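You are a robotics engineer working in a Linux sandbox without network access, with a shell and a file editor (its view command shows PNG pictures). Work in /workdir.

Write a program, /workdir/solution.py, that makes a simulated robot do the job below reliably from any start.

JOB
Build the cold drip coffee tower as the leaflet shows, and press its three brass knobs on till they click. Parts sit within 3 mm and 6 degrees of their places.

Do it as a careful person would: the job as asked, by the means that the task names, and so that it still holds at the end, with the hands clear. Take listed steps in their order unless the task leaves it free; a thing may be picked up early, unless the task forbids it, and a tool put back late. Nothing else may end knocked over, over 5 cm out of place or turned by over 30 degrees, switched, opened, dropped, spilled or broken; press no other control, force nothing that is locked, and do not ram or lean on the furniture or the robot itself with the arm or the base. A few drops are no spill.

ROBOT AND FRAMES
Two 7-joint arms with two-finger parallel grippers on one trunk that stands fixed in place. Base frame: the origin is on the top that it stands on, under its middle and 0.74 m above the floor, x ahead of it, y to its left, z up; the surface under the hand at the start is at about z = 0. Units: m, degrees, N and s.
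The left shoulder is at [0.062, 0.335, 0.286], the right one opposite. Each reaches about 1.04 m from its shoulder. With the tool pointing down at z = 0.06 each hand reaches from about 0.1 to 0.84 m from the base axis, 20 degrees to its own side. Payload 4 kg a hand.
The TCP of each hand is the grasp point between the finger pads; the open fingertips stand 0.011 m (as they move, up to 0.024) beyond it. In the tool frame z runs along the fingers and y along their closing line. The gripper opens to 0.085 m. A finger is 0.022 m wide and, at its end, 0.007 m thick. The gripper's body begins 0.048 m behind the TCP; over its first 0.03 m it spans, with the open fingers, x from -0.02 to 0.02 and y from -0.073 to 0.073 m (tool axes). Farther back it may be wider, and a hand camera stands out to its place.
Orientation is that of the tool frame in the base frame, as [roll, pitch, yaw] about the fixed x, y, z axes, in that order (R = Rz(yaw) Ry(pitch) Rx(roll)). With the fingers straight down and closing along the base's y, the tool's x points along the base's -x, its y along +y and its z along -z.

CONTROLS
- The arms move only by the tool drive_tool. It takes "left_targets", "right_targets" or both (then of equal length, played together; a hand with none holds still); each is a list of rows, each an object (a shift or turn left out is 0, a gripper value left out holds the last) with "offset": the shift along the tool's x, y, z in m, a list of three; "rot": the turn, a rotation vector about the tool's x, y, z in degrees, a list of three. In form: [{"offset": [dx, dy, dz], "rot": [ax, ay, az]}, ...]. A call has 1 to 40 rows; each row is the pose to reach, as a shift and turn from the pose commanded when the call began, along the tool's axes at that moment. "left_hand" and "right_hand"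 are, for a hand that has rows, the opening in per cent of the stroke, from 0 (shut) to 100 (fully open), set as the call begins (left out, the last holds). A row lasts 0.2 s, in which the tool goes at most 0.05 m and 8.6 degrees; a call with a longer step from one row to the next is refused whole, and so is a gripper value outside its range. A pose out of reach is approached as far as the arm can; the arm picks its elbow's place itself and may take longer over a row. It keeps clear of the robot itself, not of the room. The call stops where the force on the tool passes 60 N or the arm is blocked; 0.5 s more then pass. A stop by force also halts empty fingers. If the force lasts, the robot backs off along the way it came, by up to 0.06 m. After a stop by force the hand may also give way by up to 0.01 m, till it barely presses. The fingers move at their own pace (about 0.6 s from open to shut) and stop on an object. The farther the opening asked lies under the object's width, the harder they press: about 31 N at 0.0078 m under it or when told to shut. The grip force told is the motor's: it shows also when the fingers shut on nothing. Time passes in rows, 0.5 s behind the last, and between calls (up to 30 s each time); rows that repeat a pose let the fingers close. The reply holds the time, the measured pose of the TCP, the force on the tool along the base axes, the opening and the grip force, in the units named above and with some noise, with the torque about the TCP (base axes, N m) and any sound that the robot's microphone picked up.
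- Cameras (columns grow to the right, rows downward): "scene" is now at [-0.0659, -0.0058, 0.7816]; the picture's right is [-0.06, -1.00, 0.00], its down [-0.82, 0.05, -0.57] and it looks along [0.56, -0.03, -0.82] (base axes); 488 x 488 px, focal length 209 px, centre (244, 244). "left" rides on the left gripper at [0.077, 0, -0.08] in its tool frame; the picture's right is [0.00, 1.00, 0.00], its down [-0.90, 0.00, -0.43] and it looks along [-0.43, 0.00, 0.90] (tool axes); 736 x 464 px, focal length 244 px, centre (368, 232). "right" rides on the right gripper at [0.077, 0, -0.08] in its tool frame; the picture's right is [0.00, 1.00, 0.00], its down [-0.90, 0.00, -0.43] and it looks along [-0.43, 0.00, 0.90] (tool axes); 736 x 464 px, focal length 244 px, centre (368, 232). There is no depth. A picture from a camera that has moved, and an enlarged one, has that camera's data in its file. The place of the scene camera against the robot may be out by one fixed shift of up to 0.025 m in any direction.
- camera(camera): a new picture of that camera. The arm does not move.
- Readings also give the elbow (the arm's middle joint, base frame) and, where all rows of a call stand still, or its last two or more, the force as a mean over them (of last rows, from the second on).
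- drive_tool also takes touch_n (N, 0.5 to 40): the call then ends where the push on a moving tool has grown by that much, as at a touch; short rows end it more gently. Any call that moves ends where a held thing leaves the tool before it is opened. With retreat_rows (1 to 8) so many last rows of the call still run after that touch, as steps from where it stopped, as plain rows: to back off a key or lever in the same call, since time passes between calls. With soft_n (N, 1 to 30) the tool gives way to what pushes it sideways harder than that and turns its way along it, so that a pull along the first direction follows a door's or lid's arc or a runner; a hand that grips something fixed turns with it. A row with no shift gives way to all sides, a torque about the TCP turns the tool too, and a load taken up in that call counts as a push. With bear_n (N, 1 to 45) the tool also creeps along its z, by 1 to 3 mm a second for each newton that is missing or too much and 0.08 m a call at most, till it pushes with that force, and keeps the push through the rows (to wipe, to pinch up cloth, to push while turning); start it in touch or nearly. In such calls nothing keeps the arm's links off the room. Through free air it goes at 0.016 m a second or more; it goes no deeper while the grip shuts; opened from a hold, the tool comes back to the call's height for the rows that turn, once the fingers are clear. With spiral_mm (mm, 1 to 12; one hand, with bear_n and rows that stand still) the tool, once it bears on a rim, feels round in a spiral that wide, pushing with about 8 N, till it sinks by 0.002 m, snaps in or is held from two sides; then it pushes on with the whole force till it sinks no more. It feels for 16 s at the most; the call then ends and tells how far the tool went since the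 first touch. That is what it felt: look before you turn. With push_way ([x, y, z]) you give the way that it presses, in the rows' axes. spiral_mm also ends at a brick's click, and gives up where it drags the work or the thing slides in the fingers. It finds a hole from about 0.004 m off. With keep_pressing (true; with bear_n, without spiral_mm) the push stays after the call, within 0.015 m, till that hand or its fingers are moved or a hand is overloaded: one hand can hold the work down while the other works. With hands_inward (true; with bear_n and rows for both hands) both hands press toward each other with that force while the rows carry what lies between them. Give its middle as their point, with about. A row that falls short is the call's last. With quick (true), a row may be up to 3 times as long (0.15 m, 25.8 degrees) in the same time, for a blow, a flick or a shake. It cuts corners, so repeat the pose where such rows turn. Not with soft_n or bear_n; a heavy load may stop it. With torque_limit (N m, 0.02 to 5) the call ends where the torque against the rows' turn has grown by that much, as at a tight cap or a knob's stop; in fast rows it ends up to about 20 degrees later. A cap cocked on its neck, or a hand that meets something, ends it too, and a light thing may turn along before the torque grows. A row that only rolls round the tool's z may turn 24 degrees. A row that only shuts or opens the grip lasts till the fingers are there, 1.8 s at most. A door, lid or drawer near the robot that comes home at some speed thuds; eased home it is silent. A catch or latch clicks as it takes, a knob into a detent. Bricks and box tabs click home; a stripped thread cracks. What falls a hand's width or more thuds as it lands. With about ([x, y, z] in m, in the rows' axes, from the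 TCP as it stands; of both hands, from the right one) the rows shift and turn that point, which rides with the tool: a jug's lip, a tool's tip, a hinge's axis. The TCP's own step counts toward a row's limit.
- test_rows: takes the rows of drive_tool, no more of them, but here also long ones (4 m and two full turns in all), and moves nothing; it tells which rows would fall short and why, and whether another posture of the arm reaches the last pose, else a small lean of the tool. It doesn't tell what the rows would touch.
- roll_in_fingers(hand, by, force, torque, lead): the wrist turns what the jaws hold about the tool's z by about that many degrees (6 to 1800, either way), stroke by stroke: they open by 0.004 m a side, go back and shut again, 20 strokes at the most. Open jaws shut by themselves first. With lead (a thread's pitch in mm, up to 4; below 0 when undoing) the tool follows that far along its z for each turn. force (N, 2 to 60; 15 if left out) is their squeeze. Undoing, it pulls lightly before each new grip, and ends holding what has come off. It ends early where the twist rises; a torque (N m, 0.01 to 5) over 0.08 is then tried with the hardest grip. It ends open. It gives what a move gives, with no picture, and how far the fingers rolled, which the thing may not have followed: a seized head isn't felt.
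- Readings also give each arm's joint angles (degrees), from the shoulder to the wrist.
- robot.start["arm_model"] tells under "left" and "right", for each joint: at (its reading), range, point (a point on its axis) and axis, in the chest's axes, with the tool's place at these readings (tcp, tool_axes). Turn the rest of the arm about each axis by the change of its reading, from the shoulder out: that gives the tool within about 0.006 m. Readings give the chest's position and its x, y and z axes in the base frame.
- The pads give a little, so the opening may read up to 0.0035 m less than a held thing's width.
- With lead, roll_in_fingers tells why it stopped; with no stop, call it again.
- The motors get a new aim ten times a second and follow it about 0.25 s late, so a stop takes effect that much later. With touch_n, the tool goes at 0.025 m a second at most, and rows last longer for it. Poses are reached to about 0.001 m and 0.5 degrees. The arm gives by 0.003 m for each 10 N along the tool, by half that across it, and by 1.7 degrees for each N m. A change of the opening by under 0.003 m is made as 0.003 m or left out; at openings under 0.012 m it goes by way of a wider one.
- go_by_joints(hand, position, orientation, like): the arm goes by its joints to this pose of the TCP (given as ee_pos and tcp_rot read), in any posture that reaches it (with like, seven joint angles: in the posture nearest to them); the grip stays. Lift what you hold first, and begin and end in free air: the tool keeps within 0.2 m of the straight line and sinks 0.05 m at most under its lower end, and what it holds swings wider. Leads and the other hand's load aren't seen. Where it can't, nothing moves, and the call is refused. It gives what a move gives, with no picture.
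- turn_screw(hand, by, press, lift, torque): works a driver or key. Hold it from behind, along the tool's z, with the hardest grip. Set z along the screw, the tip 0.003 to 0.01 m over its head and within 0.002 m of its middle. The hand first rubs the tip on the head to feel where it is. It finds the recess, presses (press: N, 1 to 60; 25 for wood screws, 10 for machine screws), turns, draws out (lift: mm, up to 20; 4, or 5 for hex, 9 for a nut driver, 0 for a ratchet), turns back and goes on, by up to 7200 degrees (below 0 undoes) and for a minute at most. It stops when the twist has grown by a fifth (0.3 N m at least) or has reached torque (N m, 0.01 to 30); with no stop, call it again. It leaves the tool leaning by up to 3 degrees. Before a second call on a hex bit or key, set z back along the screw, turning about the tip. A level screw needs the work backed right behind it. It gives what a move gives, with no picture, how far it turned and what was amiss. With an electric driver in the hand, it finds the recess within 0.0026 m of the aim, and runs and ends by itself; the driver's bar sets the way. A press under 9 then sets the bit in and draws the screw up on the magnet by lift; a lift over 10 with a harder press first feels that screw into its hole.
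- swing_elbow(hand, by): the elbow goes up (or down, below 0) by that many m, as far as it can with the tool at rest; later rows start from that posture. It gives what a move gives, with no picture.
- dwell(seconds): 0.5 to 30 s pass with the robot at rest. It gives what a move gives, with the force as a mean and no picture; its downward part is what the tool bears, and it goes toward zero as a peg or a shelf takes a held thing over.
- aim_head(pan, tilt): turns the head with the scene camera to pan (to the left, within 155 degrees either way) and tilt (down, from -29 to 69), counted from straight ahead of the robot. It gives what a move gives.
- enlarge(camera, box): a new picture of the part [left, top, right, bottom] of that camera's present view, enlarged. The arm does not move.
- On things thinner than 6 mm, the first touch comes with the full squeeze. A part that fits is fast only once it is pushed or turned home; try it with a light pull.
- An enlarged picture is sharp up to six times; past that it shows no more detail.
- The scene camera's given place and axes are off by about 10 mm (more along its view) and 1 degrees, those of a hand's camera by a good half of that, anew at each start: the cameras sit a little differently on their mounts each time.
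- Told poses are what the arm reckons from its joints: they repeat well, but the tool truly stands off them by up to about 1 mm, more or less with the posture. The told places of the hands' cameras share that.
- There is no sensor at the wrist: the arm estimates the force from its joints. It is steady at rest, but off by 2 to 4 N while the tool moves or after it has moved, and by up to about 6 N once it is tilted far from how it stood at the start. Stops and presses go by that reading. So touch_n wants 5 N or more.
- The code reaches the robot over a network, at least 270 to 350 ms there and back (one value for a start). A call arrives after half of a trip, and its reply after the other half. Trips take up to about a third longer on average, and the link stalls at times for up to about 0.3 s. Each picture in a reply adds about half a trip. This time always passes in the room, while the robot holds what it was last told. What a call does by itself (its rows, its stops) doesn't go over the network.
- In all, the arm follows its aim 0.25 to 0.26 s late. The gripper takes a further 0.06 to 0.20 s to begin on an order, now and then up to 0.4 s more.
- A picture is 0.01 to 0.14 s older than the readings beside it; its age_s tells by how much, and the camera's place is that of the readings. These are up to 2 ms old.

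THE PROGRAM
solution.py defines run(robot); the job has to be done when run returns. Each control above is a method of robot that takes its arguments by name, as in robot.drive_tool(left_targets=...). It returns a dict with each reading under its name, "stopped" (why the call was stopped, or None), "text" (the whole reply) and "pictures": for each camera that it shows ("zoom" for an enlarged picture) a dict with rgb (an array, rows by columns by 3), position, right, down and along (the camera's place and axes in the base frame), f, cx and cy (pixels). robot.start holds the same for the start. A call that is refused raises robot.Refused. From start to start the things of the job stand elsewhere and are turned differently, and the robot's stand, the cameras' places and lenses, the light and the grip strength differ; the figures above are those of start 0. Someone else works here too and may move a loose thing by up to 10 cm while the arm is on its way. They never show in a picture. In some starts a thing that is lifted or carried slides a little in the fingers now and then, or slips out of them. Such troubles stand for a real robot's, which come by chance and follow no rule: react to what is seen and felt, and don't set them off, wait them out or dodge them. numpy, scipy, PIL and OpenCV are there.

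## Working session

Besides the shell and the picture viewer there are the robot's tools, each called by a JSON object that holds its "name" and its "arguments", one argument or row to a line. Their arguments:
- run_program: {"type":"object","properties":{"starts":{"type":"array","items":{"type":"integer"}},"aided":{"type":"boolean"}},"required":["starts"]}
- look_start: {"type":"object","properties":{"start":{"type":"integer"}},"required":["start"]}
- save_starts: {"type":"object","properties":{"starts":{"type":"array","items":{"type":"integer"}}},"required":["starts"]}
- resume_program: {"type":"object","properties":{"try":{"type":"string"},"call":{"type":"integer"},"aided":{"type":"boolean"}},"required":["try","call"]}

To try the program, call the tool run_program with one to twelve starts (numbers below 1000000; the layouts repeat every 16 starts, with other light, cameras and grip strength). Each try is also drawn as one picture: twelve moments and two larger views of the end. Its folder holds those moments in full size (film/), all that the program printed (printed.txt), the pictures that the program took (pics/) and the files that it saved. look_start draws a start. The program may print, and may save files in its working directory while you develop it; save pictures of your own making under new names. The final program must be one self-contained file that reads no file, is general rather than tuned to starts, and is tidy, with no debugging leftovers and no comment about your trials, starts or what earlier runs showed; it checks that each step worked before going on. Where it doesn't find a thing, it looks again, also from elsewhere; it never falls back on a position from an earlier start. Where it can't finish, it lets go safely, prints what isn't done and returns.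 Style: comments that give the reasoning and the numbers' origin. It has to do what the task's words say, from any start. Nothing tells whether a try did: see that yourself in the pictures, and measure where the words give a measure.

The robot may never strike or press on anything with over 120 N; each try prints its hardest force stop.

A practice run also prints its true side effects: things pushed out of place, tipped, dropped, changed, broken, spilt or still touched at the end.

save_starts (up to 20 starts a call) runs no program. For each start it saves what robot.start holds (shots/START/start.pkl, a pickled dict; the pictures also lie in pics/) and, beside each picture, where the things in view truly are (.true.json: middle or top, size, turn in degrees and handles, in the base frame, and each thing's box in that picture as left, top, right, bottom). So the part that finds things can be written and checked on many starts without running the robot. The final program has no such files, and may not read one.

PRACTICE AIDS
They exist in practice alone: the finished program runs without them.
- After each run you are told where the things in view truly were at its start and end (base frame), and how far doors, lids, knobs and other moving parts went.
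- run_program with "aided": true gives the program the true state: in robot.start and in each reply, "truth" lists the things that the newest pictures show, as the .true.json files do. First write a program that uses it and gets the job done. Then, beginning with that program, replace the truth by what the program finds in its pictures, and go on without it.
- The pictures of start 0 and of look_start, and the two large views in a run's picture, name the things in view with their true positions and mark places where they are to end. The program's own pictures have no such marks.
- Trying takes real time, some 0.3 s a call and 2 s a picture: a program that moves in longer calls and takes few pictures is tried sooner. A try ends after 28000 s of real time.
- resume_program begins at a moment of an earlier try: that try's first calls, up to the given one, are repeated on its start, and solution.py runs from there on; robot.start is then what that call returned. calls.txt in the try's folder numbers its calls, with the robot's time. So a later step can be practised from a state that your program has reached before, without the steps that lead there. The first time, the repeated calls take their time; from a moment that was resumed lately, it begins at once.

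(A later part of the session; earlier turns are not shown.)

```bash
cd /workdir; cat src/50_planning* src/60_arm*
```

```text
# ------------------------------------------------------------------------------ reach and room

SHOULDER = np.array([0.062, -0.335, 0.286])
UPPER_ARM, FOREARM, WRIST_TO_TCP = 0.421, 0.314, 0.310  # from the arm's model
# The scene camera's mast and the left arm's foot, as x, y and how near the wrist may come.
COLUMNS = (0, 0, 0.11), (0.062, 0.335, 0.16)

Posture = namedtuple('Posture', 'elbow wrist stretch twist bend roll')


def pointing_down(heading):
    """Tool axes with the fingers straight down and the camera facing towards a heading."""
    return turn(UP * heading) @ np.diag([-1.0, 1, -1])


def heading_of(tool):
    """Where the camera would face if the tool were swung to point straight down."""
    return bearing(-swing(tool.axis, -UP) @ tool.R[:, 0])


def plumb_tool(place, heading):
    """The tool pointing down at a place, as near to a heading as its last joint allows."""
    outward = bearing(place - SHOULDER)
    return Pose(place, pointing_down(outward + np.clip((heading - outward) % 360, 40, 320)))


def posture(tool):
    """How the arm stands for a tool pose with its elbow up. twist, bend and roll are the angles
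    of its last three joints."""
    wrist = tool.p - WRIST_TO_TCP * tool.axis
    stretch, out = norm(wrist - SHOULDER), unit(wrist - SHOULDER)
    along = (UPPER_ARM ** 2 - FOREARM ** 2 + stretch ** 2) / (2 * stretch)
    above = np.sqrt(np.maximum(UPPER_ARM ** 2 - along ** 2, 0))
    elbow = SHOULDER + along[..., None] * out + above[..., None] * unit(UP - out[..., 2:] * out)
    forearm = wrist - elbow
    twist = angle(np.cross(forearm, tool.axis), np.cross(UP, out))
    roll = bearing((forearm[..., None, :] @ tool.R)[..., 0, :])
    return Posture(elbow, wrist, stretch, twist, angle(forearm, tool.axis), roll)


def strain(tool):
    """0 while the arm is well inside its limits, rising to 1 at them. Its elbow is folded at a
    stretch of 0.24 and straight at 0.735; bend stops at 117, roll near 170; and the wrist should
    neither straighten nor flip over, as its joints would then spin round."""
    _, wrist, stretch, twist, bend, roll = posture(tool)
    limits = [(0.30 - stretch) / 0.06, (stretch - 0.71) / 0.025, (twist - 115) / 50,
              (18 - bend) / 12, (bend - 110) / 7, (np.abs(roll) - 145) / 20]
    limits += [(room - norm(wrist[..., :2] - place)) / 0.05 for *place, room in COLUMNS]
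    return np.maximum(np.max(limits, 0), 0)


def with_forearm(tool, points):
    """Points given in the tool frame, and points under the forearm, in the base frame."""
    arm = posture(tool)
    middle = arm.wrist + np.linspace(0, 1, 12)[:, None] * (arm.elbow - arm.wrist)
    under = grid([-0.025, 0, 0.025], [-0.025, 0, 0.025], [-0.05])
    return np.vstack([tool.out(points), (middle[:, None] + under).reshape(-1, 3)])


class Heights:
    """A map of how high things stand. Each further layer has them widened by one more cell.

    All counts as solid down to the table, so a hand that is clear of the map stays clear on its
    way straight up.
    """
    CELL = 2 * MM
    CORNER, SIZE = np.array([-0.3, -1.1]), np.array([750, 900])

    def __init__(self, points, count=11, floor=-1):
        layers = [np.full(self.SIZE, floor, np.float32)]
        np.maximum.at(layers[0], tuple(self.cells(points)), points[:, 2].astype(np.float32))
        while len(layers) < count:
            # Squares and crosses by turns widen a point to an octagon.
            form = cv2.MORPH_RECT if len(layers) % 2 else cv2.MORPH_CROSS
            layers.append(cv2.dilate(layers[-1], cv2.getStructuringElement(form, (3, 3))))
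        self.layers = np.array(layers)

    def cells(self, points):
        cells = ((points[:, :2] - self.CORNER) / self.CELL).astype(int)
        return np.clip(cells, 0, self.SIZE - 1).T

    def room(self, points):
        """How many layers the points stay above: 0 where they would strike something."""
        (i, j), z = self.cells(points), points[:, 2] - 0.5 * MM
        near = self.layers[-1, i, j] > z
        return int((self.layers[:, i[near], j[near]] <= z[near]).all(1).sum())

    def in_sight(self, thing, tool):
        """Whether the hand's camera sees the top of a thing, with 4 mm to spare."""
        top = level(thing.middle) + UP * thing.top
        return self.room(np.linspace(top, tool.out(EYE), 80)) > 2

    def rise(self, points):
        """How far the points must rise to pass over the floor and 20 mm wide of all on it."""
        i, j = self.cells(points)
        return (self.layers[-1, i, j] - points[:, 2]).max()


ROW_SHIFT, ROW_RISE, ROW_TURN = 0.033, 0.026, 7  # together still under a row's 0.05 m and 8.6


def line(start, goal, step=ROW_SHIFT):
    """Poses on the straight way from start to goal, one for each row."""
    spin = turn_vector(goal.R @ start.R.T)
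    count = int(max(norm(goal.p - start.p) / step, norm(spin) / ROW_TURN)) + 1
    return [Pose(start.p + share * (goal.p - start.p), turn(share * spin) @ start.R)
            for share in np.linspace(0, 1, count + 1)[1:]]


def raised(way, points, heights):
    """The way at such heights that the points (tool frame) pass 18 mm over what is there. It
    goes no higher than it must, so that what slips out has only a short fall."""
    z = np.array([pose.p[2] + heights.rise(with_forearm(pose, points)) + 0.018 for pose in way])
    # Each row also clears what its neighbours must, as the arm lags and rounds corners.
    z = np.max([z, np.r_[z[1:], way[-1].p[2]], np.r_[way[0].p[2], z[:-1]]], 0)
    z = np.minimum(np.maximum.accumulate(z), np.maximum.accumulate(z[::-1])[::-1])
    rows = np.arange(len(z))
    z = (z - ROW_RISE * np.abs(rows - rows[:, None])).max(1)
    return [Pose([*pose.p[:2], height], pose.R) for pose, height in zip(way, z)]


def route(start, goal, points, heights):
    """Two lists of poses from start to goal: up and across, and down. Where the shortest way would
    strain the arm, the hand turns the other way round, or leans only close to the two ends."""
    first, last = heading_of(start), heading_of(goal)
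    old, new = (turn_vector(swing(-UP, pose.axis)) for pose in (start, goal))
    spin, ways = wrap(last - first), []
    for power, spin in product((1, 3), (spin, spin - np.copysign(360, spin))):
        turning = abs(spin) + (norm(new - old) if power == 1 else power * (norm(old) + norm(new)))
        count = int(max(norm(level(goal.p - start.p)) / ROW_SHIFT, turning / ROW_TURN)) + 1
        ways.append(raised([Pose(start.p + share * (goal.p - start.p),
                                 turn(old * (1 - share) ** power + new * share ** power)
                                 @ pointing_down(first + share * spin))
                            for share in np.linspace(0, 1, count + 1)], points, heights))
        if strain(stacked(ways[-1])).max() < 0.7:
            break
    way = min(ways, key=lambda way: strain(stacked(way)).max())
    return line(start, way[0], ROW_RISE) + way, line(way[-1], goal, ROW_RISE)


# --------------------------------------------------------------------------------------- grips

# The fingers open 8 mm a side to take a part that stands and could be knocked over, and 4.5 mm
# a side to take one that lies or to let go.
WIDE, NARROW = 16 * MM, 9 * MM
PITCHES = [0, 180] + [sign * pitch for pitch in (10, 15, 20, 30, 45, 60, 75, 90, 110, 135, 160)
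                      for sign in (1, -1)]

Hold = namedtuple('Hold', 'cost shape width pose')  # pose is the part's in the tool frame
Plan = namedtuple('Plan', 'cost hold take leave start goal')  # tool poses, and their sites


@lru_cache(maxsize=None)
def holds(shape):
    """The ways to have a part between the pads. Best is its grip point in their middle and
    10 mm from their tips, with 12 mm of it or more touching them."""
    found, offsets = [], grid([0, -3.5, 3.5, -7, 7], [10, 13, 7, 4, 1])

    def add(cost, width, R, point, contact):
        tip = tip_reach(width)
        for x, depth in offsets:
            pose = Pose([x * MM, 0, tip - depth * MM] - R @ point, R)
            u, _, w = pose.out(contact).T
            touching = ((np.abs(u) < PAD) & (np.abs(w - tip + 0.018) < 0.018)).sum()
            if touching >= min(6, len(contact)):
                poor = 0.5 * abs(depth - 10) + 0.4 * abs(x) + max(12 - touching, 0)
                found.append(Hold(cost + poor, shape, width, pose))

    for rank, (width, bottom, top, best) in enumerate(shape.grips):
        contact = grid([0], [shape.grip_y], np.arange(bottom + MM / 2, top, MM))
        # Where a part has fallen, any stretch of it may be the one that is free.
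        more = spaced(bottom + 2.5 * MM, top - 2.5 * MM, 0.024) if top - bottom > 0.011 else []
        for pitch, flip, z in product(PITCHES, [0] if shape.round else [0, 180], [best, *more]):
            add(3 * rank + 2.5 * (z != best), width, turn(NORTH * (180 + pitch)) @ turn(UP * flip),
                [0, shape.grip_y, z], contact)
    if shape in (KNOB, NEEDLE, SIEVE):
        # Small parts can also be lifted by their two ends.
        for sign in 1, -1:
            add(4, shape.height, turn(EAST * sign * 90), shape.middle,
                shape.middle + grid([0], spaced(-6 * MM, 6 * MM, MM), [0]))
    return found


class Site:
    """A pose that a part has or may be given, and the hand's easiest pose there for each hold.

    To get there the part travels by entry over or into its bearer, if it has one. Tilt, a lack
    of room and a blocked view cost. Room takes long to work out, so a hold's cost counts only the
    tilt until the hold is about to be chosen. The hand keeps away from the poses in barred.
    """

    def __init__(self, thing, heights, barred, bearer=None, entry=0, choices=None):
        self.thing, self.heights, self.bearer, self.entry = thing, heights, bearer, entry
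        self.holds, self.barred = choices or holds(thing.shape), barred
        self.gap = NARROW if bearer or thing.tilt > 30 else WIDE
        self.own, self.floor = Heights(thing.skin, 1), np.clip(thing.skin[:, 2].min(), 0, MAT)
        # A round part looks the same however it is spun, so the hand may go all round it.
        spins = np.outer(range(0, 360, 10 if thing.shape.round else 360), UP)
        self.spins = thing.pose @ Pose(0 * spins, turn(spins))
        backs = stacked([hold.pose.inverse() for hold in self.holds])
        self.tilt_costs = np.array([self.tilt_cost(spin @ backs) for spin in self.spins]).T
        self.costs, self.chosen = self.tilt_costs.min(1), {}
        self.later = 0  # the cost of the moves that must follow from here

    def tilt_cost(self, tools):
        tilt = angle(tools.axis, -UP)
        possible = (tilt < 92) & (strain(tools) + strain(tools.shifted(UP * 0.1)) == 0)
        for pose in self.barred:
            turned = norm(turn_vector(tools.R @ pose.R.T))
            possible &= (turned > 15) | (norm(level(tools.p - pose.p)) > 15 * MM)
        arm = posture(tools)
        awkward = np.maximum(30 - arm.bend, 0) / 4 + np.abs(arm.roll) / 1000
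        return np.where(possible, tilt / 12 + (tilt / 30) ** 2 + awkward, np.inf)

    def lookout(self, tool):
        """Where the hand has its last look: with the fingertips 30 mm over the part."""
        return tool.shifted(UP * (self.thing.top + 0.03 - tool.out(UP * tip_reach(0))[2]))

    def blind(self, tool):
        return not self.bearer and not self.heights.in_sight(self.thing, self.lookout(tool))

    def settled(self, k):
        """Whether the cost of hold k is final. If not, it is made so."""
        if k in self.chosen:
            return True
        hold = self.holds[k]
        points = hand_points(hold.width + self.gap, hold.width)
        tools = self.spins @ hold.pose.inverse()
        self.costs[k], self.chosen[k] = np.inf, None
        for spin in np.argsort(self.tilt_costs[k]):
            tool, least = tools[spin], self.tilt_costs[k, spin]
            if least + 0.05 >= self.costs[k]:
                break
            if tool.p[2] + (points @ tool.R[2]).min() < self.floor:
                continue
            least += 5 * self.blind(tool)
            # A sample of the points is enough to rule most poses out.
            for some in points[::13], points:
                hand = with_forearm(tool, some)
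                room = self.heights.room(hand) * self.own.room(hand)
                cost = least + 24 / 2 ** room if room else np.inf
                if cost >= self.costs[k]:
                    break
            else:
                self.costs[k], self.chosen[k] = cost, tool
        return False


def easiest_move(start, goals):
    """The cheapest plan to take a part from one site to any of the others. Where there is none,
    its cost is infinite."""
    hold_costs = np.array([hold.cost for hold in start.holds])
    while True:
        totals = hold_costs + start.costs + [goal.costs + goal.later for goal in goals]
        g, k = np.unravel_index(np.argmin(totals), totals.shape)
        if np.isinf(totals[g, k]) or start.settled(k) and goals[g].settled(k):
            return Plan(totals[g, k], start.holds[k], start.chosen.get(k), goals[g].chosen.get(k),
                        start, goals[g])



# ------------------------------------------------------------------------------------- the arm

class Mishap(Exception):
    """Something did not go as planned, and is worth another try."""


class Arm:
    """The right arm, its camera and its load. Moves are reckoned from the measured pose, so
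    errors do not add up and a stop needs no bookkeeping."""

    def __init__(self, robot):
        self.robot, self.camera = robot, Camera()
        self.load = None  # the Hold of what is in the fingers
        self.clicks = 0
        self.read(robot.start)
        self.wide = View(robot.start['pictures']['right'], self.camera, self.pose, self.opening)
        self.mount = self.pose.inverse() @ self.wide.told

    @staticmethod
    def pose_in(reply, hand):
        axes = Rotation.from_euler('xyz', reply[f'{hand}_tcp_rot'], degrees=True).as_matrix()
        return Pose(reply[f'{hand}_ee_pos'], axes)

    def read(self, reply):
        self.pose, self.opening = self.pose_in(reply, 'right'), reply['right_width']
        self.elbow, self.force = np.array(reply['right_elbow']), norm(reply['right_wrist_force'])
        self.flipped = reply['right_joint angles'][5] < 0  # the wrist has bent the other way
        self.clicks += len(re.findall('heard:.*(snap|click)', reply['text']))
        if self.load and (self.opening < self.load.width - 6 * MM
                          or 'left the tool' in (reply['stopped'] or '')):
            self.load = None
            raise Mishap('it slipped out of the fingers')
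        return reply

    @staticmethod
    def rows(start, path):
        return [{'offset': start.into(pose.p).tolist(),
                 'rot': turn_vector(start.R.T @ pose.R).tolist()} for pose in path]

    def drive(self, path, opening=None, **options):
        """Plays a list of poses, in as many calls as it takes. Tells whether it got to the end."""
        if opening is not None:
            options['right_hand'] = 100 * min(opening / STROKE, 1)
        while path:
            # A call takes 40 rows, and a rotation vector can't tell turns of over half a circle.
            turned = np.cumsum([norm(turn_vector(a.R.T @ b.R))
                                for a, b in zip([self.pose] + path, path[:40])])
            count = int((turned < 160).sum())
            now, path = path[:count], path[count:]
            reply = self.read(self.robot.drive_tool(right_targets=self.rows(self.pose, now),
                                                    **options))
            if reply['stopped'] or not self.is_at(now[-1], 5 * MM):
                return False
        return True

    def raise_elbow(self):
        """The arm picks its elbow's place itself, and lets it sink as the hand tilts. The plans
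        count on its being up."""
        sunk = posture(self.pose).elbow[2] - self.elbow[2]
        if sunk > 0.025:
            with suppress(self.robot.Refused):
                self.read(self.robot.swing_elbow(hand='right', by=float(sunk)))

    def fly(self, path):
        """Drives through the air. With a tilted hand the forearm runs low, so the elbow is then
        looked after every few rows."""
        count = 6 if angle(stacked([self.pose] + path).axis, -UP).max() > 20 else len(path)
        for first in range(0, len(path), count):
            if not self.drive(path[first:first + count]):
                return False
            if count < len(path):
                self.raise_elbow()
        return True

    def is_at(self, pose, near):
        return norm(pose.p - self.pose.p) < near and norm(turn_vector(pose.R.T @ self.pose.R)) < 1.5

    def stay(self, count, **options):
        self.drive([self.pose] * count, **options)

    def set_opening(self, opening):
        self.stay(2, opening=opening)

    def lift(self, rise):
        """Goes straight up. After a press the first try may only take the force off."""
        goal = self.pose.shifted(UP * rise)
        for _ in range(3):
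            if self.drive(line(self.pose, goal, 0.015)):
                return
        raise Mishap('the hand could not rise')

    def plumb(self, goal, touch, step=4 * MM):
        """Lines up over the goal and goes down to it, or till the push grows by touch (N)."""
        over = Pose([*goal.p[:2], self.pose.p[2]], goal.R)
        self.drive(line(self.pose, over, step) + line(over, goal, step), touch_n=touch)

    def look(self, points=None, box=None):
        """A picture of the points with 10 mm round them, or of a box, or of the whole view.
        It is enlarged to 5 pixels a mm at the most, and no more than the 6 times that are sharp."""
        size = self.wide.size
        if points is not None:
            local = (self.pose @ self.mount).into(points)
            pixels, scale = self.wide.pixels(local), self.wide.f * MM / norm(local.mean(0))
            low, high = pixels.min(0) - 10 * scale, pixels.max(0) + 10 * scale
            half = size / 2 * np.clip(((high - low) / size).max(), max(scale / 5, 1 / 6), 1)
            middle = np.clip((low + high) / 2, half, size - half)
            box = *(middle - half), *(middle + half)
        box = [int(round(edge)) for edge in box or (0, 0, *size)]
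        reply = self.robot.enlarge(camera='right', box=box)
        return View(reply['pictures']['zoom'], self.camera, self.pose, self.opening)

    def park_left_arm(self):
        """One hand does the whole job, so the other waits high up on its own side."""
        start = self.pose_in(self.robot.start, 'left')
        over = Pose([*start.p[:2], max(start.p[2], LEFT_PARK[2])], start.R)
        path = line(start, over) + line(over, Pose(LEFT_PARK, start.R))
        self.read(self.robot.drive_tool(left_targets=self.rows(start, path[:40])))

    def go_home(self):
        """Rises, and takes the posture that the planning assumes: elbow up, joints mid-range."""
        over = Pose([*self.pose.p[:2], max(self.pose.p[2], HOME.p[2])], self.pose.R)
        # On its way by the joints the tool may sink 0.05 m, and its load swings wider still.
        high = Pose(HOME.p + UP * 0.1, self.pose.R)
        self.drive(line(self.pose, over) + line(over, high))
        self.read(self.robot.go_by_joints(
            hand='right', position=high.p.tolist(), like=HOME_JOINTS,
            orientation=Rotation.from_matrix(HOME.R).as_euler('xyz', degrees=True).tolist()))


LEFT_PARK = 0.28, 0.56, 0.36
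HOME = Pose([0.43, -0.26, 0.39], pointing_down(135))  # mid-reach, over the tower and the leaflet
HOME_JOINTS = [11, 10, 0, 80, 0, 90, -56]
```

```bash
cd /workdir; cat src/70_table*
```

```text
# ----------------------------------------------------------------------------------- the table

# Bold colours are sought first; what they take up is then ruled out for grey steel and glass.
SEARCH_ORDER = SHELF, BOWL, CUP, LID, NEEDLE, SHORT_POST, KNOB, SIEVE, LONG_POST, BEAKER
# Places to survey from, in the base plate's frame: two rows along the mat, high enough to pass
# over the 0.265 m leaflet. The box is the part of the picture that looks down past the fingers.
STATIONS = [(x, y, 0.332) for x, y in
            ((0, -0.04), (-0.22, -0.04), (-0.26, 0.12), (0, 0.12), (0.26, 0.12), (0.22, -0.04))]
DOWN_BOX = 145, 0, 591, 281
ON_MAT = [0.01, 0.01, 0.1 * MM, 0.1, 0.1, 2]  # slack of the base, which can only slide and spin
NUDGED = [3 * MM, 3 * MM, 1 * MM, 2, 2, 2]  # slack of a part that was seen before
TRUNK = 0.15  # what shows this near to the robot's axis is the robot itself


class Table:
    """What stands where, the looking that keeps it known, and the hand's way between things."""

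    def __init__(self, arm):
        self.arm = arm
        self.tower = []  # the base, then the parts in their order
        self.loose, self.holders = [], []
        self.doubtful = []  # finds that will do only if no better one turns up, with their merits
        self.barred = []  # poses that the hand could not reach, or take a part from
        self.clutter = np.zeros((0, 3))  # points of the leaflet and whatever else is no part
        self.bare = np.zeros((0, 3))  # places on the mat

    @property
    def things(self):
        return self.tower + self.loose

    def stock(self, shape):
        return [thing for thing in self.loose if thing.shape is shape]

    def missing(self, shape):
        known = self.things + [self.arm.load] * bool(self.arm.load)
        return (sum(step.shape is shape for step in STEPS)
                - sum(thing.shape is shape for thing in known))

    def may_be(self, thing):
        """Whether a find is of a missing kind and has its room to itself."""
        return self.missing(thing.shape) and not any(overlap(thing, t) for t in self.things)

    def others(self, thing):
        return [other for other in self.things if other is not thing]

    def move(self, thing, seen):
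        """Takes a thing to have slid to where it is seen, and with a part of the tower all of
        that. Returns the shift."""
        spin = turn(UP * turn_vector(seen.R @ thing.pose.R.T)[2])
        shift = Pose(level(seen.p) - spin @ level(thing.pose.p), spin)
        for moved in self.tower if thing in self.tower else [thing]:
            moved.pose = shift @ moved.pose
        return shift

    def obstacles(self, but=None):
        # Print gives points some 20 mm apart and none on the margin, so each stands for a patch.
        patch = grid(*[spaced(-14 * MM, 14 * MM, 2 * MM)] * 2, [0])
        return np.vstack([(self.clutter[:, None] + patch).reshape(-1, 3)]
                         + [thing.skin for thing in self.others(but) + self.holders])

    def airspace(self):
        """What a travelling hand keeps over. Empty, it passes over the tallest loose part
        everywhere, since someone may have moved that. A missing part may stand on anything."""
        tops = [] if self.arm.load else [thing.top for thing in self.loose]
        unknown = max([0] + [shape.height for shape in filter(self.missing, SEARCH_ORDER)])
        points = np.vstack([self.obstacles()] + [t.skin + UP * unknown for t in self.tower])
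        return Heights(points, floor=min(max([MAT + unknown] + tops), MAT + LONG_POST.height))

    def moving_points(self):
        arm = self.arm
        points = hand_points(round(arm.opening, 2), 0)
        if arm.load:
            points = np.vstack([points, arm.load.pose.out(arm.load.shape.skin[::3])])
        return points

    def travel(self, goal, opening=None):
        """The fingers take a new opening straight over the goal, where there is room for it."""
        arm, heights = self.arm, self.airspace()
        for tries in range(4):
            # The arm goes its own way among the postures, and may wind a joint up to its stop.
            if arm.flipped or tries == 2:
                arm.go_home()
            across, down = route(arm.pose, goal, self.moving_points(), heights)
            if arm.fly(across):
                if opening is not None:
                    arm.set_opening(opening)
                if arm.is_at(goal, 2 * MM) or arm.fly(down):
                    return
            if arm.force > 12:
                arm.lift(0.05)
                break
        self.barred.append(goal)
        raise Mishap('the hand did not get where it should')

    def hovering(self, point, heading, heights):
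        """The tool pointing down from as near to a point as its reach and the room allow."""
        for share in np.linspace(0, 1, 21):
            tool = plumb_tool(point + share * level(HOME.p - point), heading)
            rise = heights.rise(with_forearm(tool, self.moving_points())) + 0.02
            tool = tool.shifted(UP * max(rise, 0))
            if not strain(tool):
                break
        return tool

    def hover(self, point, heading):
        self.travel(self.hovering(point, heading, self.airspace()))

    def circuit(self, point, turns, back=0.0):
        """Poses that show a point from several sides, as turning the hand swings its camera round.
        The one that takes the least turning comes first."""
        heights, order = self.airspace(), 1 if posture(self.arm.pose).roll > 0 else -1
        return [self.hovering(point - towards(heading) * back, heading, heights)
                for heading in bearing(point - SHOULDER) + np.array(turns)[::order]]

    def look_round(self, point, height):
        """Three pictures of the surroundings of a place."""
        views = []
        for tool in self.circuit(level(point) + UP * height, (90, 180, 270)):
            self.travel(tool)
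            views.append(self.arm.look(box=DOWN_BOX))
        return views

    def look_closely(self, thing):
        """Three slanting, enlarged pictures of a thing, if may be from sides where it is free."""
        tools = self.circuit(level(thing.middle) + UP * 0.2, range(60, 301, 20), back=0.05)
        heights = Heights(self.obstacles(thing))
        free = [tool for tool in tools if heights.in_sight(thing, tool)]
        tools = free if len(free) > 2 else tools
        radius, views = norm(thing.skin - thing.middle).max() + 0.015, []
        for tool in tools[0], tools[len(tools) // 2], tools[-1]:
            self.travel(tool)
            views.append(self.arm.look(thing.middle + radius * unit(grid(*[(-1, 0, 1)] * 3))))
        return views

    def survey(self, shift=0.0, pairs=None):
        """Pictures of the whole mat. pairs, if given, takes wide pairs that show its surround."""
        arm, base, views = self.arm, self.tower[0].pose, []
        for station in STATIONS:
            self.hover(base.out(station + NORTH * shift), bearing(base.R[:, 1]))
            views.append(arm.look(box=DOWN_BOX))
            if pairs is not None and station[1] > 0:
                first = arm.look()
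                aside = arm.pose.R[:, 1] * np.sign(arm.pose.into(HOME.p)[1]) * 0.022
                arm.drive([arm.pose.shifted(aside)])
                pairs.append((first, arm.look()))
        return views

    def find_base(self):
        for shift, heading in product((0, 0.2), (135, 225, 60, 300)):
            self.hover(HOME.p + NORTH * shift, heading)
            view = self.arm.look()
            self.arm.camera.balance([view])
            for merit, base in search(BASE, [view], tiles(HOME.p, 0.55), []):
                if merit > SURE:
                    return base
        raise Mishap('the base is nowhere to be seen')

    def find_tower(self):
        """Finds the tower anew by its uppermost plate, in case it has been pushed."""
        plate = [thing for thing in self.tower if not thing.shape.round][-1]
        shape, pose = plate.shape, plate.pose
        views = self.look_round(plate.middle, pose.p[2] + 0.2)
        poses = [resting(shape, 0, bearing(pose.R[:, 0]) + by, pose.p[2])
                 for by in range(-45, 46, 5)]
        starts = [lead.pose for lead in leads(shape, views, tiles(pose.p, 0.15), poses, [])]
        seen = Thing(shape, pose)
        fit(seen, views, ON_MAT, [], starts=[pose] + starts)
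        self.move(plate, seen.pose)

    def calibrate(self, base, views):
        """Fits the camera's place on its mount and the base's on the mat. Edges draw a fit from
        some 20 mm only, so other first guesses are tried till every picture agrees."""
        middle, heading = level(base.middle), bearing(base.pose.R[:, 0])
        guesses = sorted(product((0, -0.015, 0.015), repeat=3), key=np.count_nonzero)
        for guess, spin in product(guesses, (0, 180)):
            self.arm.camera.set_error(np.r_[guess, 0, 0, 0])
            R = turn(UP * (heading + spin))
            base.pose = Pose(middle - R @ level(BASE.middle) + UP * MAT, R)
            for reach in 24, 12, 4, 2:
                refine(base, views, ON_MAT, reach=reach * MM, calibrate=True)
            merits = [support(base, [view]) for view in views if len(view.edges(base)[0]) > 100]
            # The right pose averages over 0.8; turned round, the outline alone gives 0.6.
            if min(merits, default=0) > SURE and np.mean(merits) > 0.72:
                return
        raise Mishap('the camera could not be calibrated on the base')

    def explore(self):
        """Finds the base, calibrates the camera on it, and finds all else."""
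        base, pairs = self.find_base(), []
        self.tower = [base]
        views = self.survey(pairs=pairs)
        self.arm.camera.balance(views)
        self.clutter = np.vstack([raised_points(*pair) for pair in pairs])
        # Seen from several sides, the camera's own offset comes apart from the base's place.
        self.calibrate(base, views + self.look_round(base.middle, 0.18))
        self.clutter = np.vstack([raised_points(*pair) for pair in pairs])
        self.note_bare_mat(views)
        self.take_stock(views, self.kit_tiles(0.22), standing)
        self.seek(SEARCH_ORDER)
        # The picture pairs also gave points on the parts, which mustn't stay when those are gone.
        parts = cKDTree(np.vstack([thing.skin[::9, :2] for thing in self.things]))
        self.clutter = self.clutter[(parts.query(self.clutter[:, :2])[0] > 0.03)
                                    | (self.clutter[:, 2] > 0.16)]
        self.holders = [Thing(shape, Pose([*thing.pose.out(EAST * x)[:2], MAT],
                                          (base if thing.shape.round else thing).pose.R))
                        for thing in self.loose for shape, x in HOLDERS.get(thing.shape, ())]

    def kit_tiles(self, aside):
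        base = self.tower[0].pose
        spots = tiles(base.p, 0.6)
        return spots[(np.abs(base.into(spots))[:, :2] < [aside + 0.25, aside]).all(1)]

    def note_bare_mat(self, views):
        spots = grid(spaced(-0.36, 0.36, 0.015), spaced(-0.2, 0.2, 0.015), [0])
        spots = self.tower[0].pose.out(spots)
        ring = spots[:, None] + circle(0, 0, 0.03, 0, 1)[0]
        votes = 0
        for view in views:
            pixels = view.project(ring)
            votes += (view.likeness(pixels, WHITE) * view.shows(pixels)).mean(1) > 0.85
        self.bare = spots[votes >= 2]

    def take_stock(self, views, spots, way=fallen):
        """Checks the loose parts that the pictures show, and seeks the missing ones about the
        spots. From so far off a fallen part is easily misread, so it only counts as a lead."""
        for thing in list(self.loose):
            shown = sum(view.shows(view.project(thing.middle), 30)
                        and not view.blocked(thing.middle[None], self.others(thing))[0]
                        for view in views)
            if shown > 1 and fit(thing, views, NUDGED, self.others(thing)) < SURE:
                self.loose.remove(thing)
        unsure = []
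        for shape in filter(self.missing, SEARCH_ORDER):
            wanted = self.missing(shape) + 2 * (way is fallen)
            for merit, thing in search(shape, views, spots, self.things, way, wanted):
                if way is standing and merit > SURE:
                    self.loose.append(thing)
                elif merit > FAINT and norm(level(thing.middle)) > TRUNK:
                    unsure.append((merit, thing))
        for lead in filter(self.may_be, ranked(unsure)):
            self.inspect(lead)

    def inspect(self, thing):
        """Looks closely at the place of a lead, and enters the part if it is there."""
        shape, views = thing.shape, self.look_closely(thing)
        spots = tiles(thing.middle, 0 if shape.round else TILE)
        guesses = ranked(search(shape, views, spots, self.things, anyhow)) + [thing]
        # A post's long edges fit just as well a little further along it.
        starts = [guess.pose.shifted(guess.pose.axis * by * MM) for guess in guesses
                  for by in (0, -4, 4, -8, 8)]
        merit = fit(thing, views, NUDGED, self.things, starts=starts)
        merit *= right_colour(thing, views, self.things)
        if merit > CERTAIN:
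            self.loose.append(thing)
        elif merit > SURE:
            self.doubtful.append((merit, thing))

    def seek(self, shapes):
        """Surveys anew, each time from other places, while a part of these kinds is missing."""
        for shift in 0.04, -0.06:
            if any(map(self.missing, shapes)):
                self.take_stock(self.survey(shift), self.kit_tiles(0.28))
        for thing in filter(self.may_be, ranked(self.doubtful)):
            if thing.shape in shapes and not self.stock(thing.shape):
                self.loose.append(thing)
        self.doubtful = []

    def in_the_way(self, thing):
        """Whether a part lies on or against one of another kind, or the tower."""
        outline = cKDTree(thing.skin[::9, :2])
        return any(outline.query(other.skin[::9, :2])[0].min() < 0.012
                   for other in self.things if other.shape is not thing.shape)

    def free_spots(self, thing):
        """Two places on the bare mat, with room round them and not far from a thing."""
        room = cKDTree(self.obstacles(thing)[::5, :2]).query(self.bare[:, :2])[0]
        merit = np.minimum(room, 0.1) - 0.1 * norm(self.bare - thing.middle)
        merit[room < 0.045] = -np.inf
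        spots = []
        while len(spots) < 2 and np.isfinite(merit).any():
            spots.append(level(self.bare[np.argmax(merit)]))
            merit[norm(self.bare - spots[-1]) < 0.15] = -np.inf
        return spots
```

```bash
cd /workdir; cat src/80_job*; cat dev/debug.py dev/faults.py dev/ed.py
```

```text
# ------------------------------------------------------------------------------------- the job

TOUCH = 8  # N; clear of the force reading's 4 N of error in motion
# A part goes in from 1.5 mm off. If it stands on a rim thrice, the places round about are tried.
PROBES = [np.zeros(3)] * 3 + [towards(way) * 2 * MM for way in (0, 180, 60, 240, 120, 300)]
EASY, FAIR = 8, 18  # costs of a plan: upright and with some room; a quarter turn and room
TRIES = 8  # for each step, counting those that only stand a fallen part up again


class Builder:
    def __init__(self, robot):
        self.arm = Arm(robot)
        self.table = Table(self.arm)
        self.troubles = Mishap, robot.Refused
        self.clicks = 0  # how many had been heard when the last part was picked up

    def build(self):
        self.arm.park_left_arm()
        self.arm.go_home()
        self.table.explore()
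        for step in STEPS:
            self.insist(step)
            if step.shape is KNOB:
                self.press(self.table.tower[-1])

    def insist(self, step):
        trouble = None
        for _ in range(TRIES):
            try:
                if trouble is not None and self.recover(step, trouble):
                    return
                trouble = None
                if self.attempt(step):
                    return
            except self.troubles as mishap:
                print(f'{step.shape.name}: {mishap}')
                trouble = self.arm.pose.p
        raise Mishap(f'the {step.shape.name} could not be fitted')

    def recover(self, step, place):
        """Frees the hand and looks at how things stand now. True if the part is home after all."""
        arm, table = self.arm, self.table
        if arm.load:
            self.free_hand()
            table.find_tower()
        views = table.look_round(place, 0.26)
        was_over = norm(level(place - self.home(step).p)) < 0.07
        if was_over and table.missing(step.shape) and self.is_home(step, views):
            return True
        table.take_stock(views, tiles(place, 0.17))
        # A part of another kind can wait; it may well lie under the one that is needed now.
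        table.seek([step.shape])
        return False

    def attempt(self, step):
        """Takes a part and fits it (True), or only puts it down in a better way (False)."""
        arm, table, plan = self.arm, self.table, self.choose(step)
        self.take(plan)
        self.clicks = arm.clicks
        placed = self.set_down(plan.leave @ plan.hold.pose, plan.goal)
        view, final = arm.look(placed.skin), plan.goal.bearer in table.tower
        if final:
            if not self.is_home(step, [view]):
                raise Mishap('it is not seen in its place')
        elif fit(placed, [view], NUDGED, table.things) > SURE:
            table.loose.append(placed)
        else:
            raise Mishap('it did not stay as it was set down')
        return final

    # Where parts go.

    def bearer(self, step):
        return [thing for thing in self.table.tower if thing.shape is step.on][-1]

    def home(self, step):
        """The part's pose in the tower: lined up with its bearer, at the leaflet's height."""
        x, y, z = np.array(step.place) * MM
        under = self.bearer(step).pose
        R = turn(UP * bearing(under.R[:, 0]))
        return Pose(level(under.p) + R @ [x, y, MAT + z], R)

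    def is_home(self, step, views):
        """Looks for the part in its place, and enters it as fitted or, if crooked, as loose."""
        table, home = self.table, self.home(step)
        thing = Thing(step.shape, home)
        starts = [home.shifted(UP * share * step.entry * MM) for share in (0, 0.5, 1)]
        if fit(thing, views, [2 * MM] * 3 + [3, 3, 1], table.things, starts=starts) < SURE:
            return False
        if norm(thing.middle - home.out(step.shape.middle)) < 3 * MM and thing.tilt < 5:
            table.tower.append(Thing(step.shape, home))
            return True
        if len(views) > 1:
            table.loose.append(thing)
        return False

    def rests(self, thing, heights, choices=None):
        """Two lists of sites where a part can be put aside: standing, and lying.

        The hand tilts well only across the arm's direction, so a part is laid down pointing
        that way. From there it can be stood up with a tilt of some 45 degrees at either end.
        """
        table, shape, spots = self.table, thing.shape, self.table.free_spots(thing)

        def on_mat(tilt, ways):
            poses = [resting(shape, tilt, bearing(spot - SHOULDER) + way, MAT).shifted(spot)
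                     for spot in spots for way in ways]
            return [Site(Thing(shape, pose), heights, table.barred, choices=choices)
                    for pose in poses if heights.room(pose.out(shape.skin)) > 4]

        if shape is NEEDLE:
            yield [Site(Thing(shape, block.pose.shifted(UP * 2 * MM)), heights, table.barred, block,
                        shape.sunk, choices) for block in table.holders if block.shape is BLOCK]
        else:
            yield on_mat(0, [0] if shape.round else [-90, 0, 90, 180])
        if shape.round:
            yield on_mat(shape.fallen[0], [-105, -75, 75, 105])

    def plan(self, thing, step):
        """The first move on a part's easiest way into the tower. A hard way may be made easier
        by putting the part down and taking it anew, at most twice."""
        heights, barred = Heights(self.table.obstacles(thing)), self.table.barred
        start = Site(thing, heights, barred)
        goals = [Site(Thing(step.shape, self.home(step)), heights, barred, self.bearer(step),
                      step.entry * MM)]
        plan = easiest_move(start, goals)
        for sites in self.rests(thing, heights) if plan.cost > EASY else ():
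            for site in sites:
                site.later = easiest_move(site, goals).cost + 2
            goals += sites
            plan = easiest_move(start, goals)
            if plan.cost < FAIR:
                break
        return plan

    def choose(self, step):
        """Of like parts the easiest is taken, but first one that lies in the way."""
        table = self.table
        plans = [self.plan(thing, step) for thing in table.stock(step.shape)]
        plans = [plan for plan in plans if np.isfinite(plan.cost)]
        if not plans:
            # What is known of these parts is of no use, and may be wrong: begin afresh.
            table.loose = [thing for thing in table.loose if thing.shape is not step.shape]
            table.barred.clear()
            raise Mishap('none is to be seen where the hand can take it')
        return min(plans, key=lambda plan: (not table.in_the_way(plan.start.thing), plan.cost))

    # Handling.

    def take(self, plan):
        arm, table, thing, hold = self.arm, self.table, plan.start.thing, plan.hold
        opening, lookout = hold.width + plan.start.gap, plan.start.lookout(plan.take)
        views = table.look_closely(thing) if plan.start.blind(plan.take) else None
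        table.travel(lookout, opening)
        # From here on the part is either got hold of, or has to be found anew.
        before = thing.pose
        table.loose.remove(thing)
        table.barred.append(plan.take)
        if fit(thing, views or [arm.look(thing.skin)], NUDGED, table.things) < SURE:
            raise Mishap('it is no longer where it was')
        if thing.tilt < 3:
            thing.pose = thing.pose.turned(swing(thing.pose.axis, before.axis), thing.middle)
        tool = thing.pose @ before.inverse() @ plan.take
        arm.plumb(tool, TOUCH)
        # The edge of the mat may stop a finger a little early, which does no harm.
        reached = arm.is_at(tool, 5 * MM)
        if reached:
            arm.set_opening(0)
        if not reached or abs(arm.opening - hold.width) > 3.5 * MM:
            arm.set_opening(opening)
            arm.lift(lookout.p[2] - arm.pose.p[2])
            raise Mishap('the fingers did not get hold of it')
        table.barred.pop()
        arm.load = hold._replace(pose=hold.pose.shifted((tool.p - arm.pose.p)[2] * arm.pose.R[2]))

    def measure(self, bearer):
        """One picture tells how the part now sits in the fingers and where its bearer is, so
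        that the errors of camera and arm drop out. Returns how far the bearer was out."""
        arm, table = self.arm, self.table
        held = Thing(arm.load.shape, arm.pose @ arm.load.pose)
        view = arm.look(np.vstack([thing.skin for thing in (held, bearer) if thing]))
        # The pads fix the part across their faces; it can slide down, and swing between them.
        across, pinch = arm.pose.R[:, 1], arm.pose.out(UP * (tip_reach(arm.opening) - 0.01))
        side = unit(np.cross(across, UP))
        frame = np.c_[side, across, np.cross(side, across)]
        for swings in (0,), (-12, 12, -25, 25, -40, 40):
            starts = [(arm.pose @ arm.load.pose).turned(turn(across * by), pinch)
                      .shifted(-UP * slide * MM) for by in swings for slide in (0, 5, 10, 16)]
            if fit(held, [view], [1.5 * MM, 1 * MM, 4 * MM, 0.7, 2.5, 1], table.things, frame,
                   starts) > SURE:
                break
        else:
            if bearer:
                raise Mishap('it does not sit in the fingers as it should')
        arm.load = arm.load._replace(pose=arm.pose.inverse() @ held.pose)
        if not bearer:
            return Pose([0, 0, 0])
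        seen, others = Thing(bearer.shape, bearer.pose), table.others(bearer) + [held]
        merit = fit(seen, [view], [3 * MM, 3 * MM, 0.4 * MM, 0.3, 0.3, 1], others)
        if merit < SURE and len(view.edges(bearer, others)[0]) > 80:
            raise Mishap(f'the {bearer.shape.name} is not where it was')
        return table.move(bearer, seen.pose)

    def set_down(self, goal, site):
        """Brings the load to a pose at a site, lets go, and rises. Returns the thing as it should
        stand."""
        arm, table, entry = self.arm, self.table, site.entry
        for aside in PROBES:
            over = (goal @ arm.load.pose.inverse()).shifted(UP * (entry + 0.02))
            if arm.is_at(over, 0.02):
                arm.drive(line(arm.pose, over))
            else:
                table.travel(over)
            goal = self.measure(site.bearer) @ goal
            tool = goal @ arm.load.pose.inverse()
            # After a large correction, the part is measured again from where it then hangs.
            if norm(level(tool.p - arm.pose.p)) < 0.012 and angle(tool.axis, arm.pose.axis) < 8:
                if self.lower(tool.shifted(aside), entry):
                    break
                arm.lift(over.p[2] - arm.pose.p[2])
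        else:
            raise Mishap('it would not go into its place')
        placed = Thing(arm.load.shape, goal)
        self.let_go(placed.top)
        return placed

    def lower(self, tool, entry):
        """Lowers the load till it touches. Tells whether it went in or stands on a rim."""
        arm = self.arm
        arm.plumb(tool.shifted(UP * (entry + 4 * MM)), TOUCH)
        arm.plumb(tool.shifted(-UP * (6 if entry else 14) * MM), TOUCH)
        return arm.pose.p[2] - tool.p[2] < (0.6 * entry if entry else 10 * MM)

    def let_go(self, top):
        """Opens just enough, and rises till the fingertips are 30 mm over a height."""
        arm = self.arm
        width, arm.load = arm.load.width, None
        arm.set_opening(width + NARROW)
        arm.lift(max(top + 0.03 - arm.pose.out(UP * tip_reach(width))[2], 0.02))

    def put_aside(self):
        """Sets the load down where it can be taken again."""
        arm, table = self.arm, self.table
        held, heights = Thing(arm.load.shape, arm.pose @ arm.load.pose), Heights(table.obstacles())
        for sites in self.rests(held, heights, [arm.load]):
            for site in sites:
                site.settled(0)
            for site in sorted(sites, key=lambda site: site.costs[0]):
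                if site.chosen[0]:
                    table.loose.append(self.set_down(site.chosen[0] @ arm.load.pose, site))
                    return

    def hover_over_mat(self):
        held = Thing(self.arm.load.shape, self.arm.pose @ self.arm.load.pose)
        for spot in self.table.free_spots(held)[:1]:
            self.table.hover(spot, heading_of(self.arm.pose))

    def put_down_here(self):
        arm = self.arm
        arm.plumb(Pose(level(arm.pose.p), arm.pose.R), TOUCH)
        self.let_go(arm.pose.p[2] + 0.06)

    def free_hand(self):
        """If the load can't be put aside properly, it is lowered on to the mat till it touches."""
        for action in self.put_aside, self.hover_over_mat, self.put_down_here:
            if self.arm.load:
                with suppress(*self.troubles):
                    action()

    def press(self, knob):
        """Presses a knob with the shut fingertips till it clicks, which takes 12 to 20 N."""
        arm = self.arm
        tool = plumb_tool(knob.pose.out(UP * (KNOB.height + tip_reach(0))), heading_of(arm.pose))
        for force in 25, 38:
            if arm.clicks == self.clicks:
                self.table.travel(tool.shifted(UP * 0.012), opening=0)
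                arm.plumb(tool.shifted(-UP * 0.02), force, step=1.5 * MM)
                arm.lift(0.025)
        if arm.clicks == self.clicks:
            print('Not sure: a knob was pressed with 38 N, but no click was heard.')

    def withdraw(self):
        """Sets down whatever is still held, and takes the hand clear of the tower."""
        self.free_hand()
        with suppress(*self.troubles):
            self.table.travel(HOME)


def run(robot):
    builder = Builder(robot)
    try:
        builder.build()
        print('The tower is built.')
    except builder.troubles as mishap:
        left = STEPS[max(len(builder.table.tower) - 1, 0):]
        print(f'Stopped: {mishap}. Not fitted:', ', '.join(step.shape.name for step in left))
    builder.withdraw()


# ---- development only
import pickle, time, traceback, os
np.set_printoptions(precision=1, suppress=True, linewidth=250)
_D = dict(n=0, t=0.0, truth={}, arm=None)
def log(*a):
    with open('log.txt', 'a') as f: print(f"[{_D['t']:6.1f}]", *a, file=f)
_NAMES = {'long post':'long post','short post':'short post','tower shelf':'shelf','coffee beaker':'beaker','amber grounds cup':'cup','spreader sieve':'sieve','blue water bowl':'bowl','valve needle':'needle','bowl lid':'lid','brass knob':'knob','tower base':'base'}
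def _err(thing):
    c = [(norm(thing.middle - k['centre']), k) for k in _D.get('last_truth') or [] if _NAMES.get(k['name']) == thing.shape.name]
    if not c: return ''
    e, k = min(c, key=lambda x: x[0])
    return f"err {(thing.middle - k['centre']) * 1e3} true tilt {k['tilt']}"
def _say(thing): return f"{thing.shape.name} {thing.middle * 1e3} tilt {thing.tilt:.1f} {_err(thing)}"
class _Robot:
    def __init__(s, robot): s.r = robot; s.start = robot.start; s.Refused = robot.Refused; s.calls = 0
    def __getattr__(s, name):
        def call(**kw):
            s.calls += 1
            try: r = getattr(s.r, name)(**kw)
            except s.r.Refused as e:
                log('REFUSED', name, e); raise
            _D['t'] = r.get('time_s', _D['t'])
            if name == 'enlarge' and not _D['n']: log(list(r), r['text'], {k: v for k, v in r['pictures']['zoom'].items() if k != 'rgb'})
            if name == 'enlarge': _D['last_truth'] = r.get('truth'); _D['pic'] = r['pictures']['zoom']
            else:
                opts = {k: v for k, v in kw.items() if not k.endswith('targets')}
                heard = re.findall('heard:.*', r['text'])
                log(f'  #{s.calls}', name[:5], len(kw.get('right_targets', [])), {k: np.round(v, 1).tolist() for k, v in opts.items() if k != 'hand'}, '->', np.array(r['right_ee_pos']) * 1e3, 'F', r['right_wrist_force'], 'w', round(r['right_width'] * 1e3, 1), 'q', np.round(r['right_joint angles']).astype(int), 'ez', round(r['right_elbow'][2], 2), re.sub('stopped in (row .*?) : the force on the tool changed by as much.*', r'TOUCH \1', (r['stopped'] or '').replace('(right hand)', ''))[:200], *heard)
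                if 'spiral_mm' in kw: log(r['text'][-300:])
            return r
        return call
_look = Arm.look
def look(self, *a, **k):
    v = _look(self, *a, **k); _D['n'] += 1; v.n = _D['n']
    os.makedirs('v', exist_ok=True)
    pic = dict(_D['pic']); pic['rgb'] = cv2.imencode('.png', pic['rgb'])[1]
    pickle.dump(dict(pic=pic, p=v.tool.p, R=v.tool.R, w=self.opening, truth=_D['last_truth'], error=self.camera.error, white=self.camera.white), open(f"v/{v.n:03d}.pkl", 'wb'))
    return v
Arm.look = look
_fit = fit
def fit(thing, views, slack, others, frame=np.eye(3), starts=None):
    before = thing.middle; p0 = thing.pose
    m = _fit(thing, views, slack, others, frame, starts); _D['k'] = _D.get('k', 0) + 1
    pack = lambda t: (t.shape.name, t.pose.p, t.pose.R)
    pickle.dump(dict(thing=pack(thing), before=(p0.p, p0.R), views=[v.n for v in views], slack=slack, others=[pack(t) for t in others], frame=frame, starts=[(s.p, s.R) for s in starts or []], error=views[0].camera.error, white=views[0].camera.white, merit=m), open(f"v/fit{_D['k']:03d}.pkl", 'wb'))
    log(f"FIT{_D['k']}", [v.n for v in views], f'{m:.2f}', 'moved', (thing.middle - before) * 1e3, _say(thing))
    return m
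_search = search
def search(shape, views, *a, **k):
    t0 = time.process_time(); F = _search(shape, views, *a, **k)
    log('SEARCH', shape.name, [v.n for v in views], f'{time.process_time() - t0:.1f}s', *[f'\n          {m:.2f} {_say(t)}' for m, t in F]); return F
_choose = Builder.choose
def choose(self, step):
    t0 = time.process_time(); log('=====', step.shape.name, len(self.table.tower))
    pack = lambda t: (t.shape.name, t.pose.p, t.pose.R); T = self.table
    pickle.dump(dict(tower=[pack(t) for t in T.tower], loose=[pack(t) for t in T.loose], holders=[pack(t) for t in T.holders], failed=[(f.p, f.R) for f in T.barred], clutter=T.clutter, bare=T.bare, error=self.arm.camera.error, white=self.arm.camera.white), open(f"v/state{self.arm.robot.calls:03d}.pkl", 'wb'))
    plan = r = _choose(self, step); leave, thing, final = plan.leave, plan.start.thing, ('HOME' if plan.goal.bearer in T.tower else f'rest {plan.goal.thing.middle * 1e3} tilt {plan.goal.thing.tilt:.0f}')
    log('PLAN', _say(thing), f'cost {plan.cost:.2f} hold {plan.hold.cost:.1f} w {plan.hold.width * 1e3:.0f} pitch {angle(-plan.hold.pose.axis, UP):.0f} {final} take tilt {angle(plan.take.axis, -UP):.0f} head {bearing(-plan.take.R[:, 0]):.0f} leave tilt {angle(leave.axis, -UP):.0f} head {bearing(-leave.R[:, 0]):.0f} {time.process_time() - t0:.1f}s')
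    return r
Builder.choose = choose
_lower = Builder.lower
def lower(self, tool, entry):
    ok = _lower(self, tool, entry); log('LOWER', ok, (self.arm.pose.p - tool.p) * 1e3); return ok
Builder.lower = lower
_explore = Table.explore
def explore(self):
    _explore(self); c = self.arm.camera
    log('CAL', c.error[:3] * 1e3, np.degrees(c.error[3:]) * 10, c.white, self.tower[0].pose.p * 1e3, bearing(self.tower[0].pose.R[:, 0]), 'clutter', len(self.clutter), 'bare', len(self.bare))
Table.explore = explore
def print(*a, _p=print, **k):
    if 'file' not in k: log('PRINT', *a)
    _p(*a, **k)
_run = run
def run(robot):
    try: _run(_Robot(robot))
    except Exception:
        log(traceback.format_exc()); raise
    import resource; log('END cpu', time.process_time(), 'MB', resource.getrusage(0).ru_maxrss // 1024)


# ---- fault injection (development only)
_F = dict(drop={}, move=set(), tower=set(), armed=None)
def _schedule(robot):
    m = re.search(r'start(\d+)', os.getcwd())
    seed = int(m.group(1)) if m else int(abs(robot.start['right_ee_pos'][0] * 1e4 + robot.start['left_ee_pos'][1] * 1e6))
    rng = _F['rng'] = np.random.default_rng(seed)
    weights = np.array([1, 1, 1, 1, 1, 1, 2, 1, 1, 1, 1, 2, 2, 2, 1, 2, 2.])
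    for i in rng.choice(17, N_DROPS, replace=False, p=weights / weights.sum()): _F['drop'][int(i)] = rng.uniform(*DROP_SHARE)
    _F['move'] = set(rng.choice(17, N_MOVES, replace=False).tolist())
    if rng.uniform() < P_TOWER: _F['tower'] = {int(rng.integers(17))}
    log('FAULTS', os.getcwd(), seed, {k: round(v, 2) for k, v in sorted(_F['drop'].items())}, _F['move'], _F['tower'])
_take = Builder.take
def take(self, plan):
    i, rng = len(self.table.tower) - 1, _F['rng']
    _take(self, plan)
    if i in _F['drop']: _F['armed'] = _F['drop'].pop(i)
Builder.take = take
_choose2 = Builder.choose
def choose(self, step):
    T, rng = self.table, _F['rng']; i = len(T.tower) - 1
    if i in _F['move']:
        _F['move'].remove(i); thing = [t for t in T.loose if t.shape is step.shape][0]
        tree = cKDTree(T.obstacles(thing)[::5, :2])
        for _ in range(100):
            d = towards(rng.uniform(0, 360)) * rng.uniform(0.015, 0.1)
            if tree.query((thing.skin[::7] + d)[:, :2])[0].min() > 0.02:
                thing.pose = thing.pose.shifted(d); log('FAULT belief moved', thing.shape.name, d * 1e3); break
    if i in _F['tower']:
        _F['tower'].remove(i); d = towards(rng.uniform(0, 360)) * rng.uniform(0.008, 0.03)
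        T.move(T.tower[0], T.tower[0].pose.shifted(d)); log('FAULT tower belief moved', d * 1e3)
    return _choose2(self, step)
Builder.choose = choose
_travel = Table.travel
def travel(self, goal, opening=None):
    arm, rng = self.arm, _F['rng']
    if arm.load and _F['armed'] is not None:
        _F['armed'] = None; shape = arm.load.shape
        H, pts = Heights(self.obstacles(), floor=MAT), self.moving_points()
        tilt = rng.uniform(45, 75) if rng.uniform() < P_TILT else 0
        inward = unit(level(self.tower[0].middle - arm.pose.p))
        for tries in range(300):
            up = arm.pose.shifted(UP * (rng.uniform(0.03, 0.05) + tries * 0.0004 if shape.glass or tilt else rng.uniform(0.06, 0.13)))
            to = up.turned(turn(towards(rng.uniform(0, 360)) * tilt), (up @ arm.load.pose).out(shape.middle)).shifted(inward * rng.uniform(0, 0.05))
            way = line(up, to)
            if all(H.room(with_forearm(p, pts)) > 3 and not strain(p) for p in way) and (up @ arm.load.pose).p[2] > 0.04: break
        else: way = [up]
        arm.drive(line(arm.pose, up, ROW_RISE)); arm.fly(way); log('FAULT drop', shape.name, round(tilt), arm.pose.p * 1e3)
        arm.drive([arm.pose] * 2, arm.load.width + 0.012)
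        arm.drive(line(arm.pose, arm.pose.shifted(UP * 0.05), 0.02)); arm.drive([arm.pose] * 3, 0)
        log('FAULT did not drop')
    return _travel(self, goal, opening)
Table.travel = travel
_run2 = run
def run(robot):
    _schedule(robot); _run2(robot)
N_DROPS, N_MOVES, P_TOWER, DROP_SHARE, P_TILT = 4, 0, 0.0, (0.15, 0.8), 0.75
def sub(p,a,b):
    import glob
    p=glob.glob(f'/workdir/src/{p}*')[0] if '/' not in p else '/workdir/'+p
    s=open(p).read(); assert s.count(a)==1,(p,a,s.count(a)); open(p,'w').write(s.replace(a,b))
```

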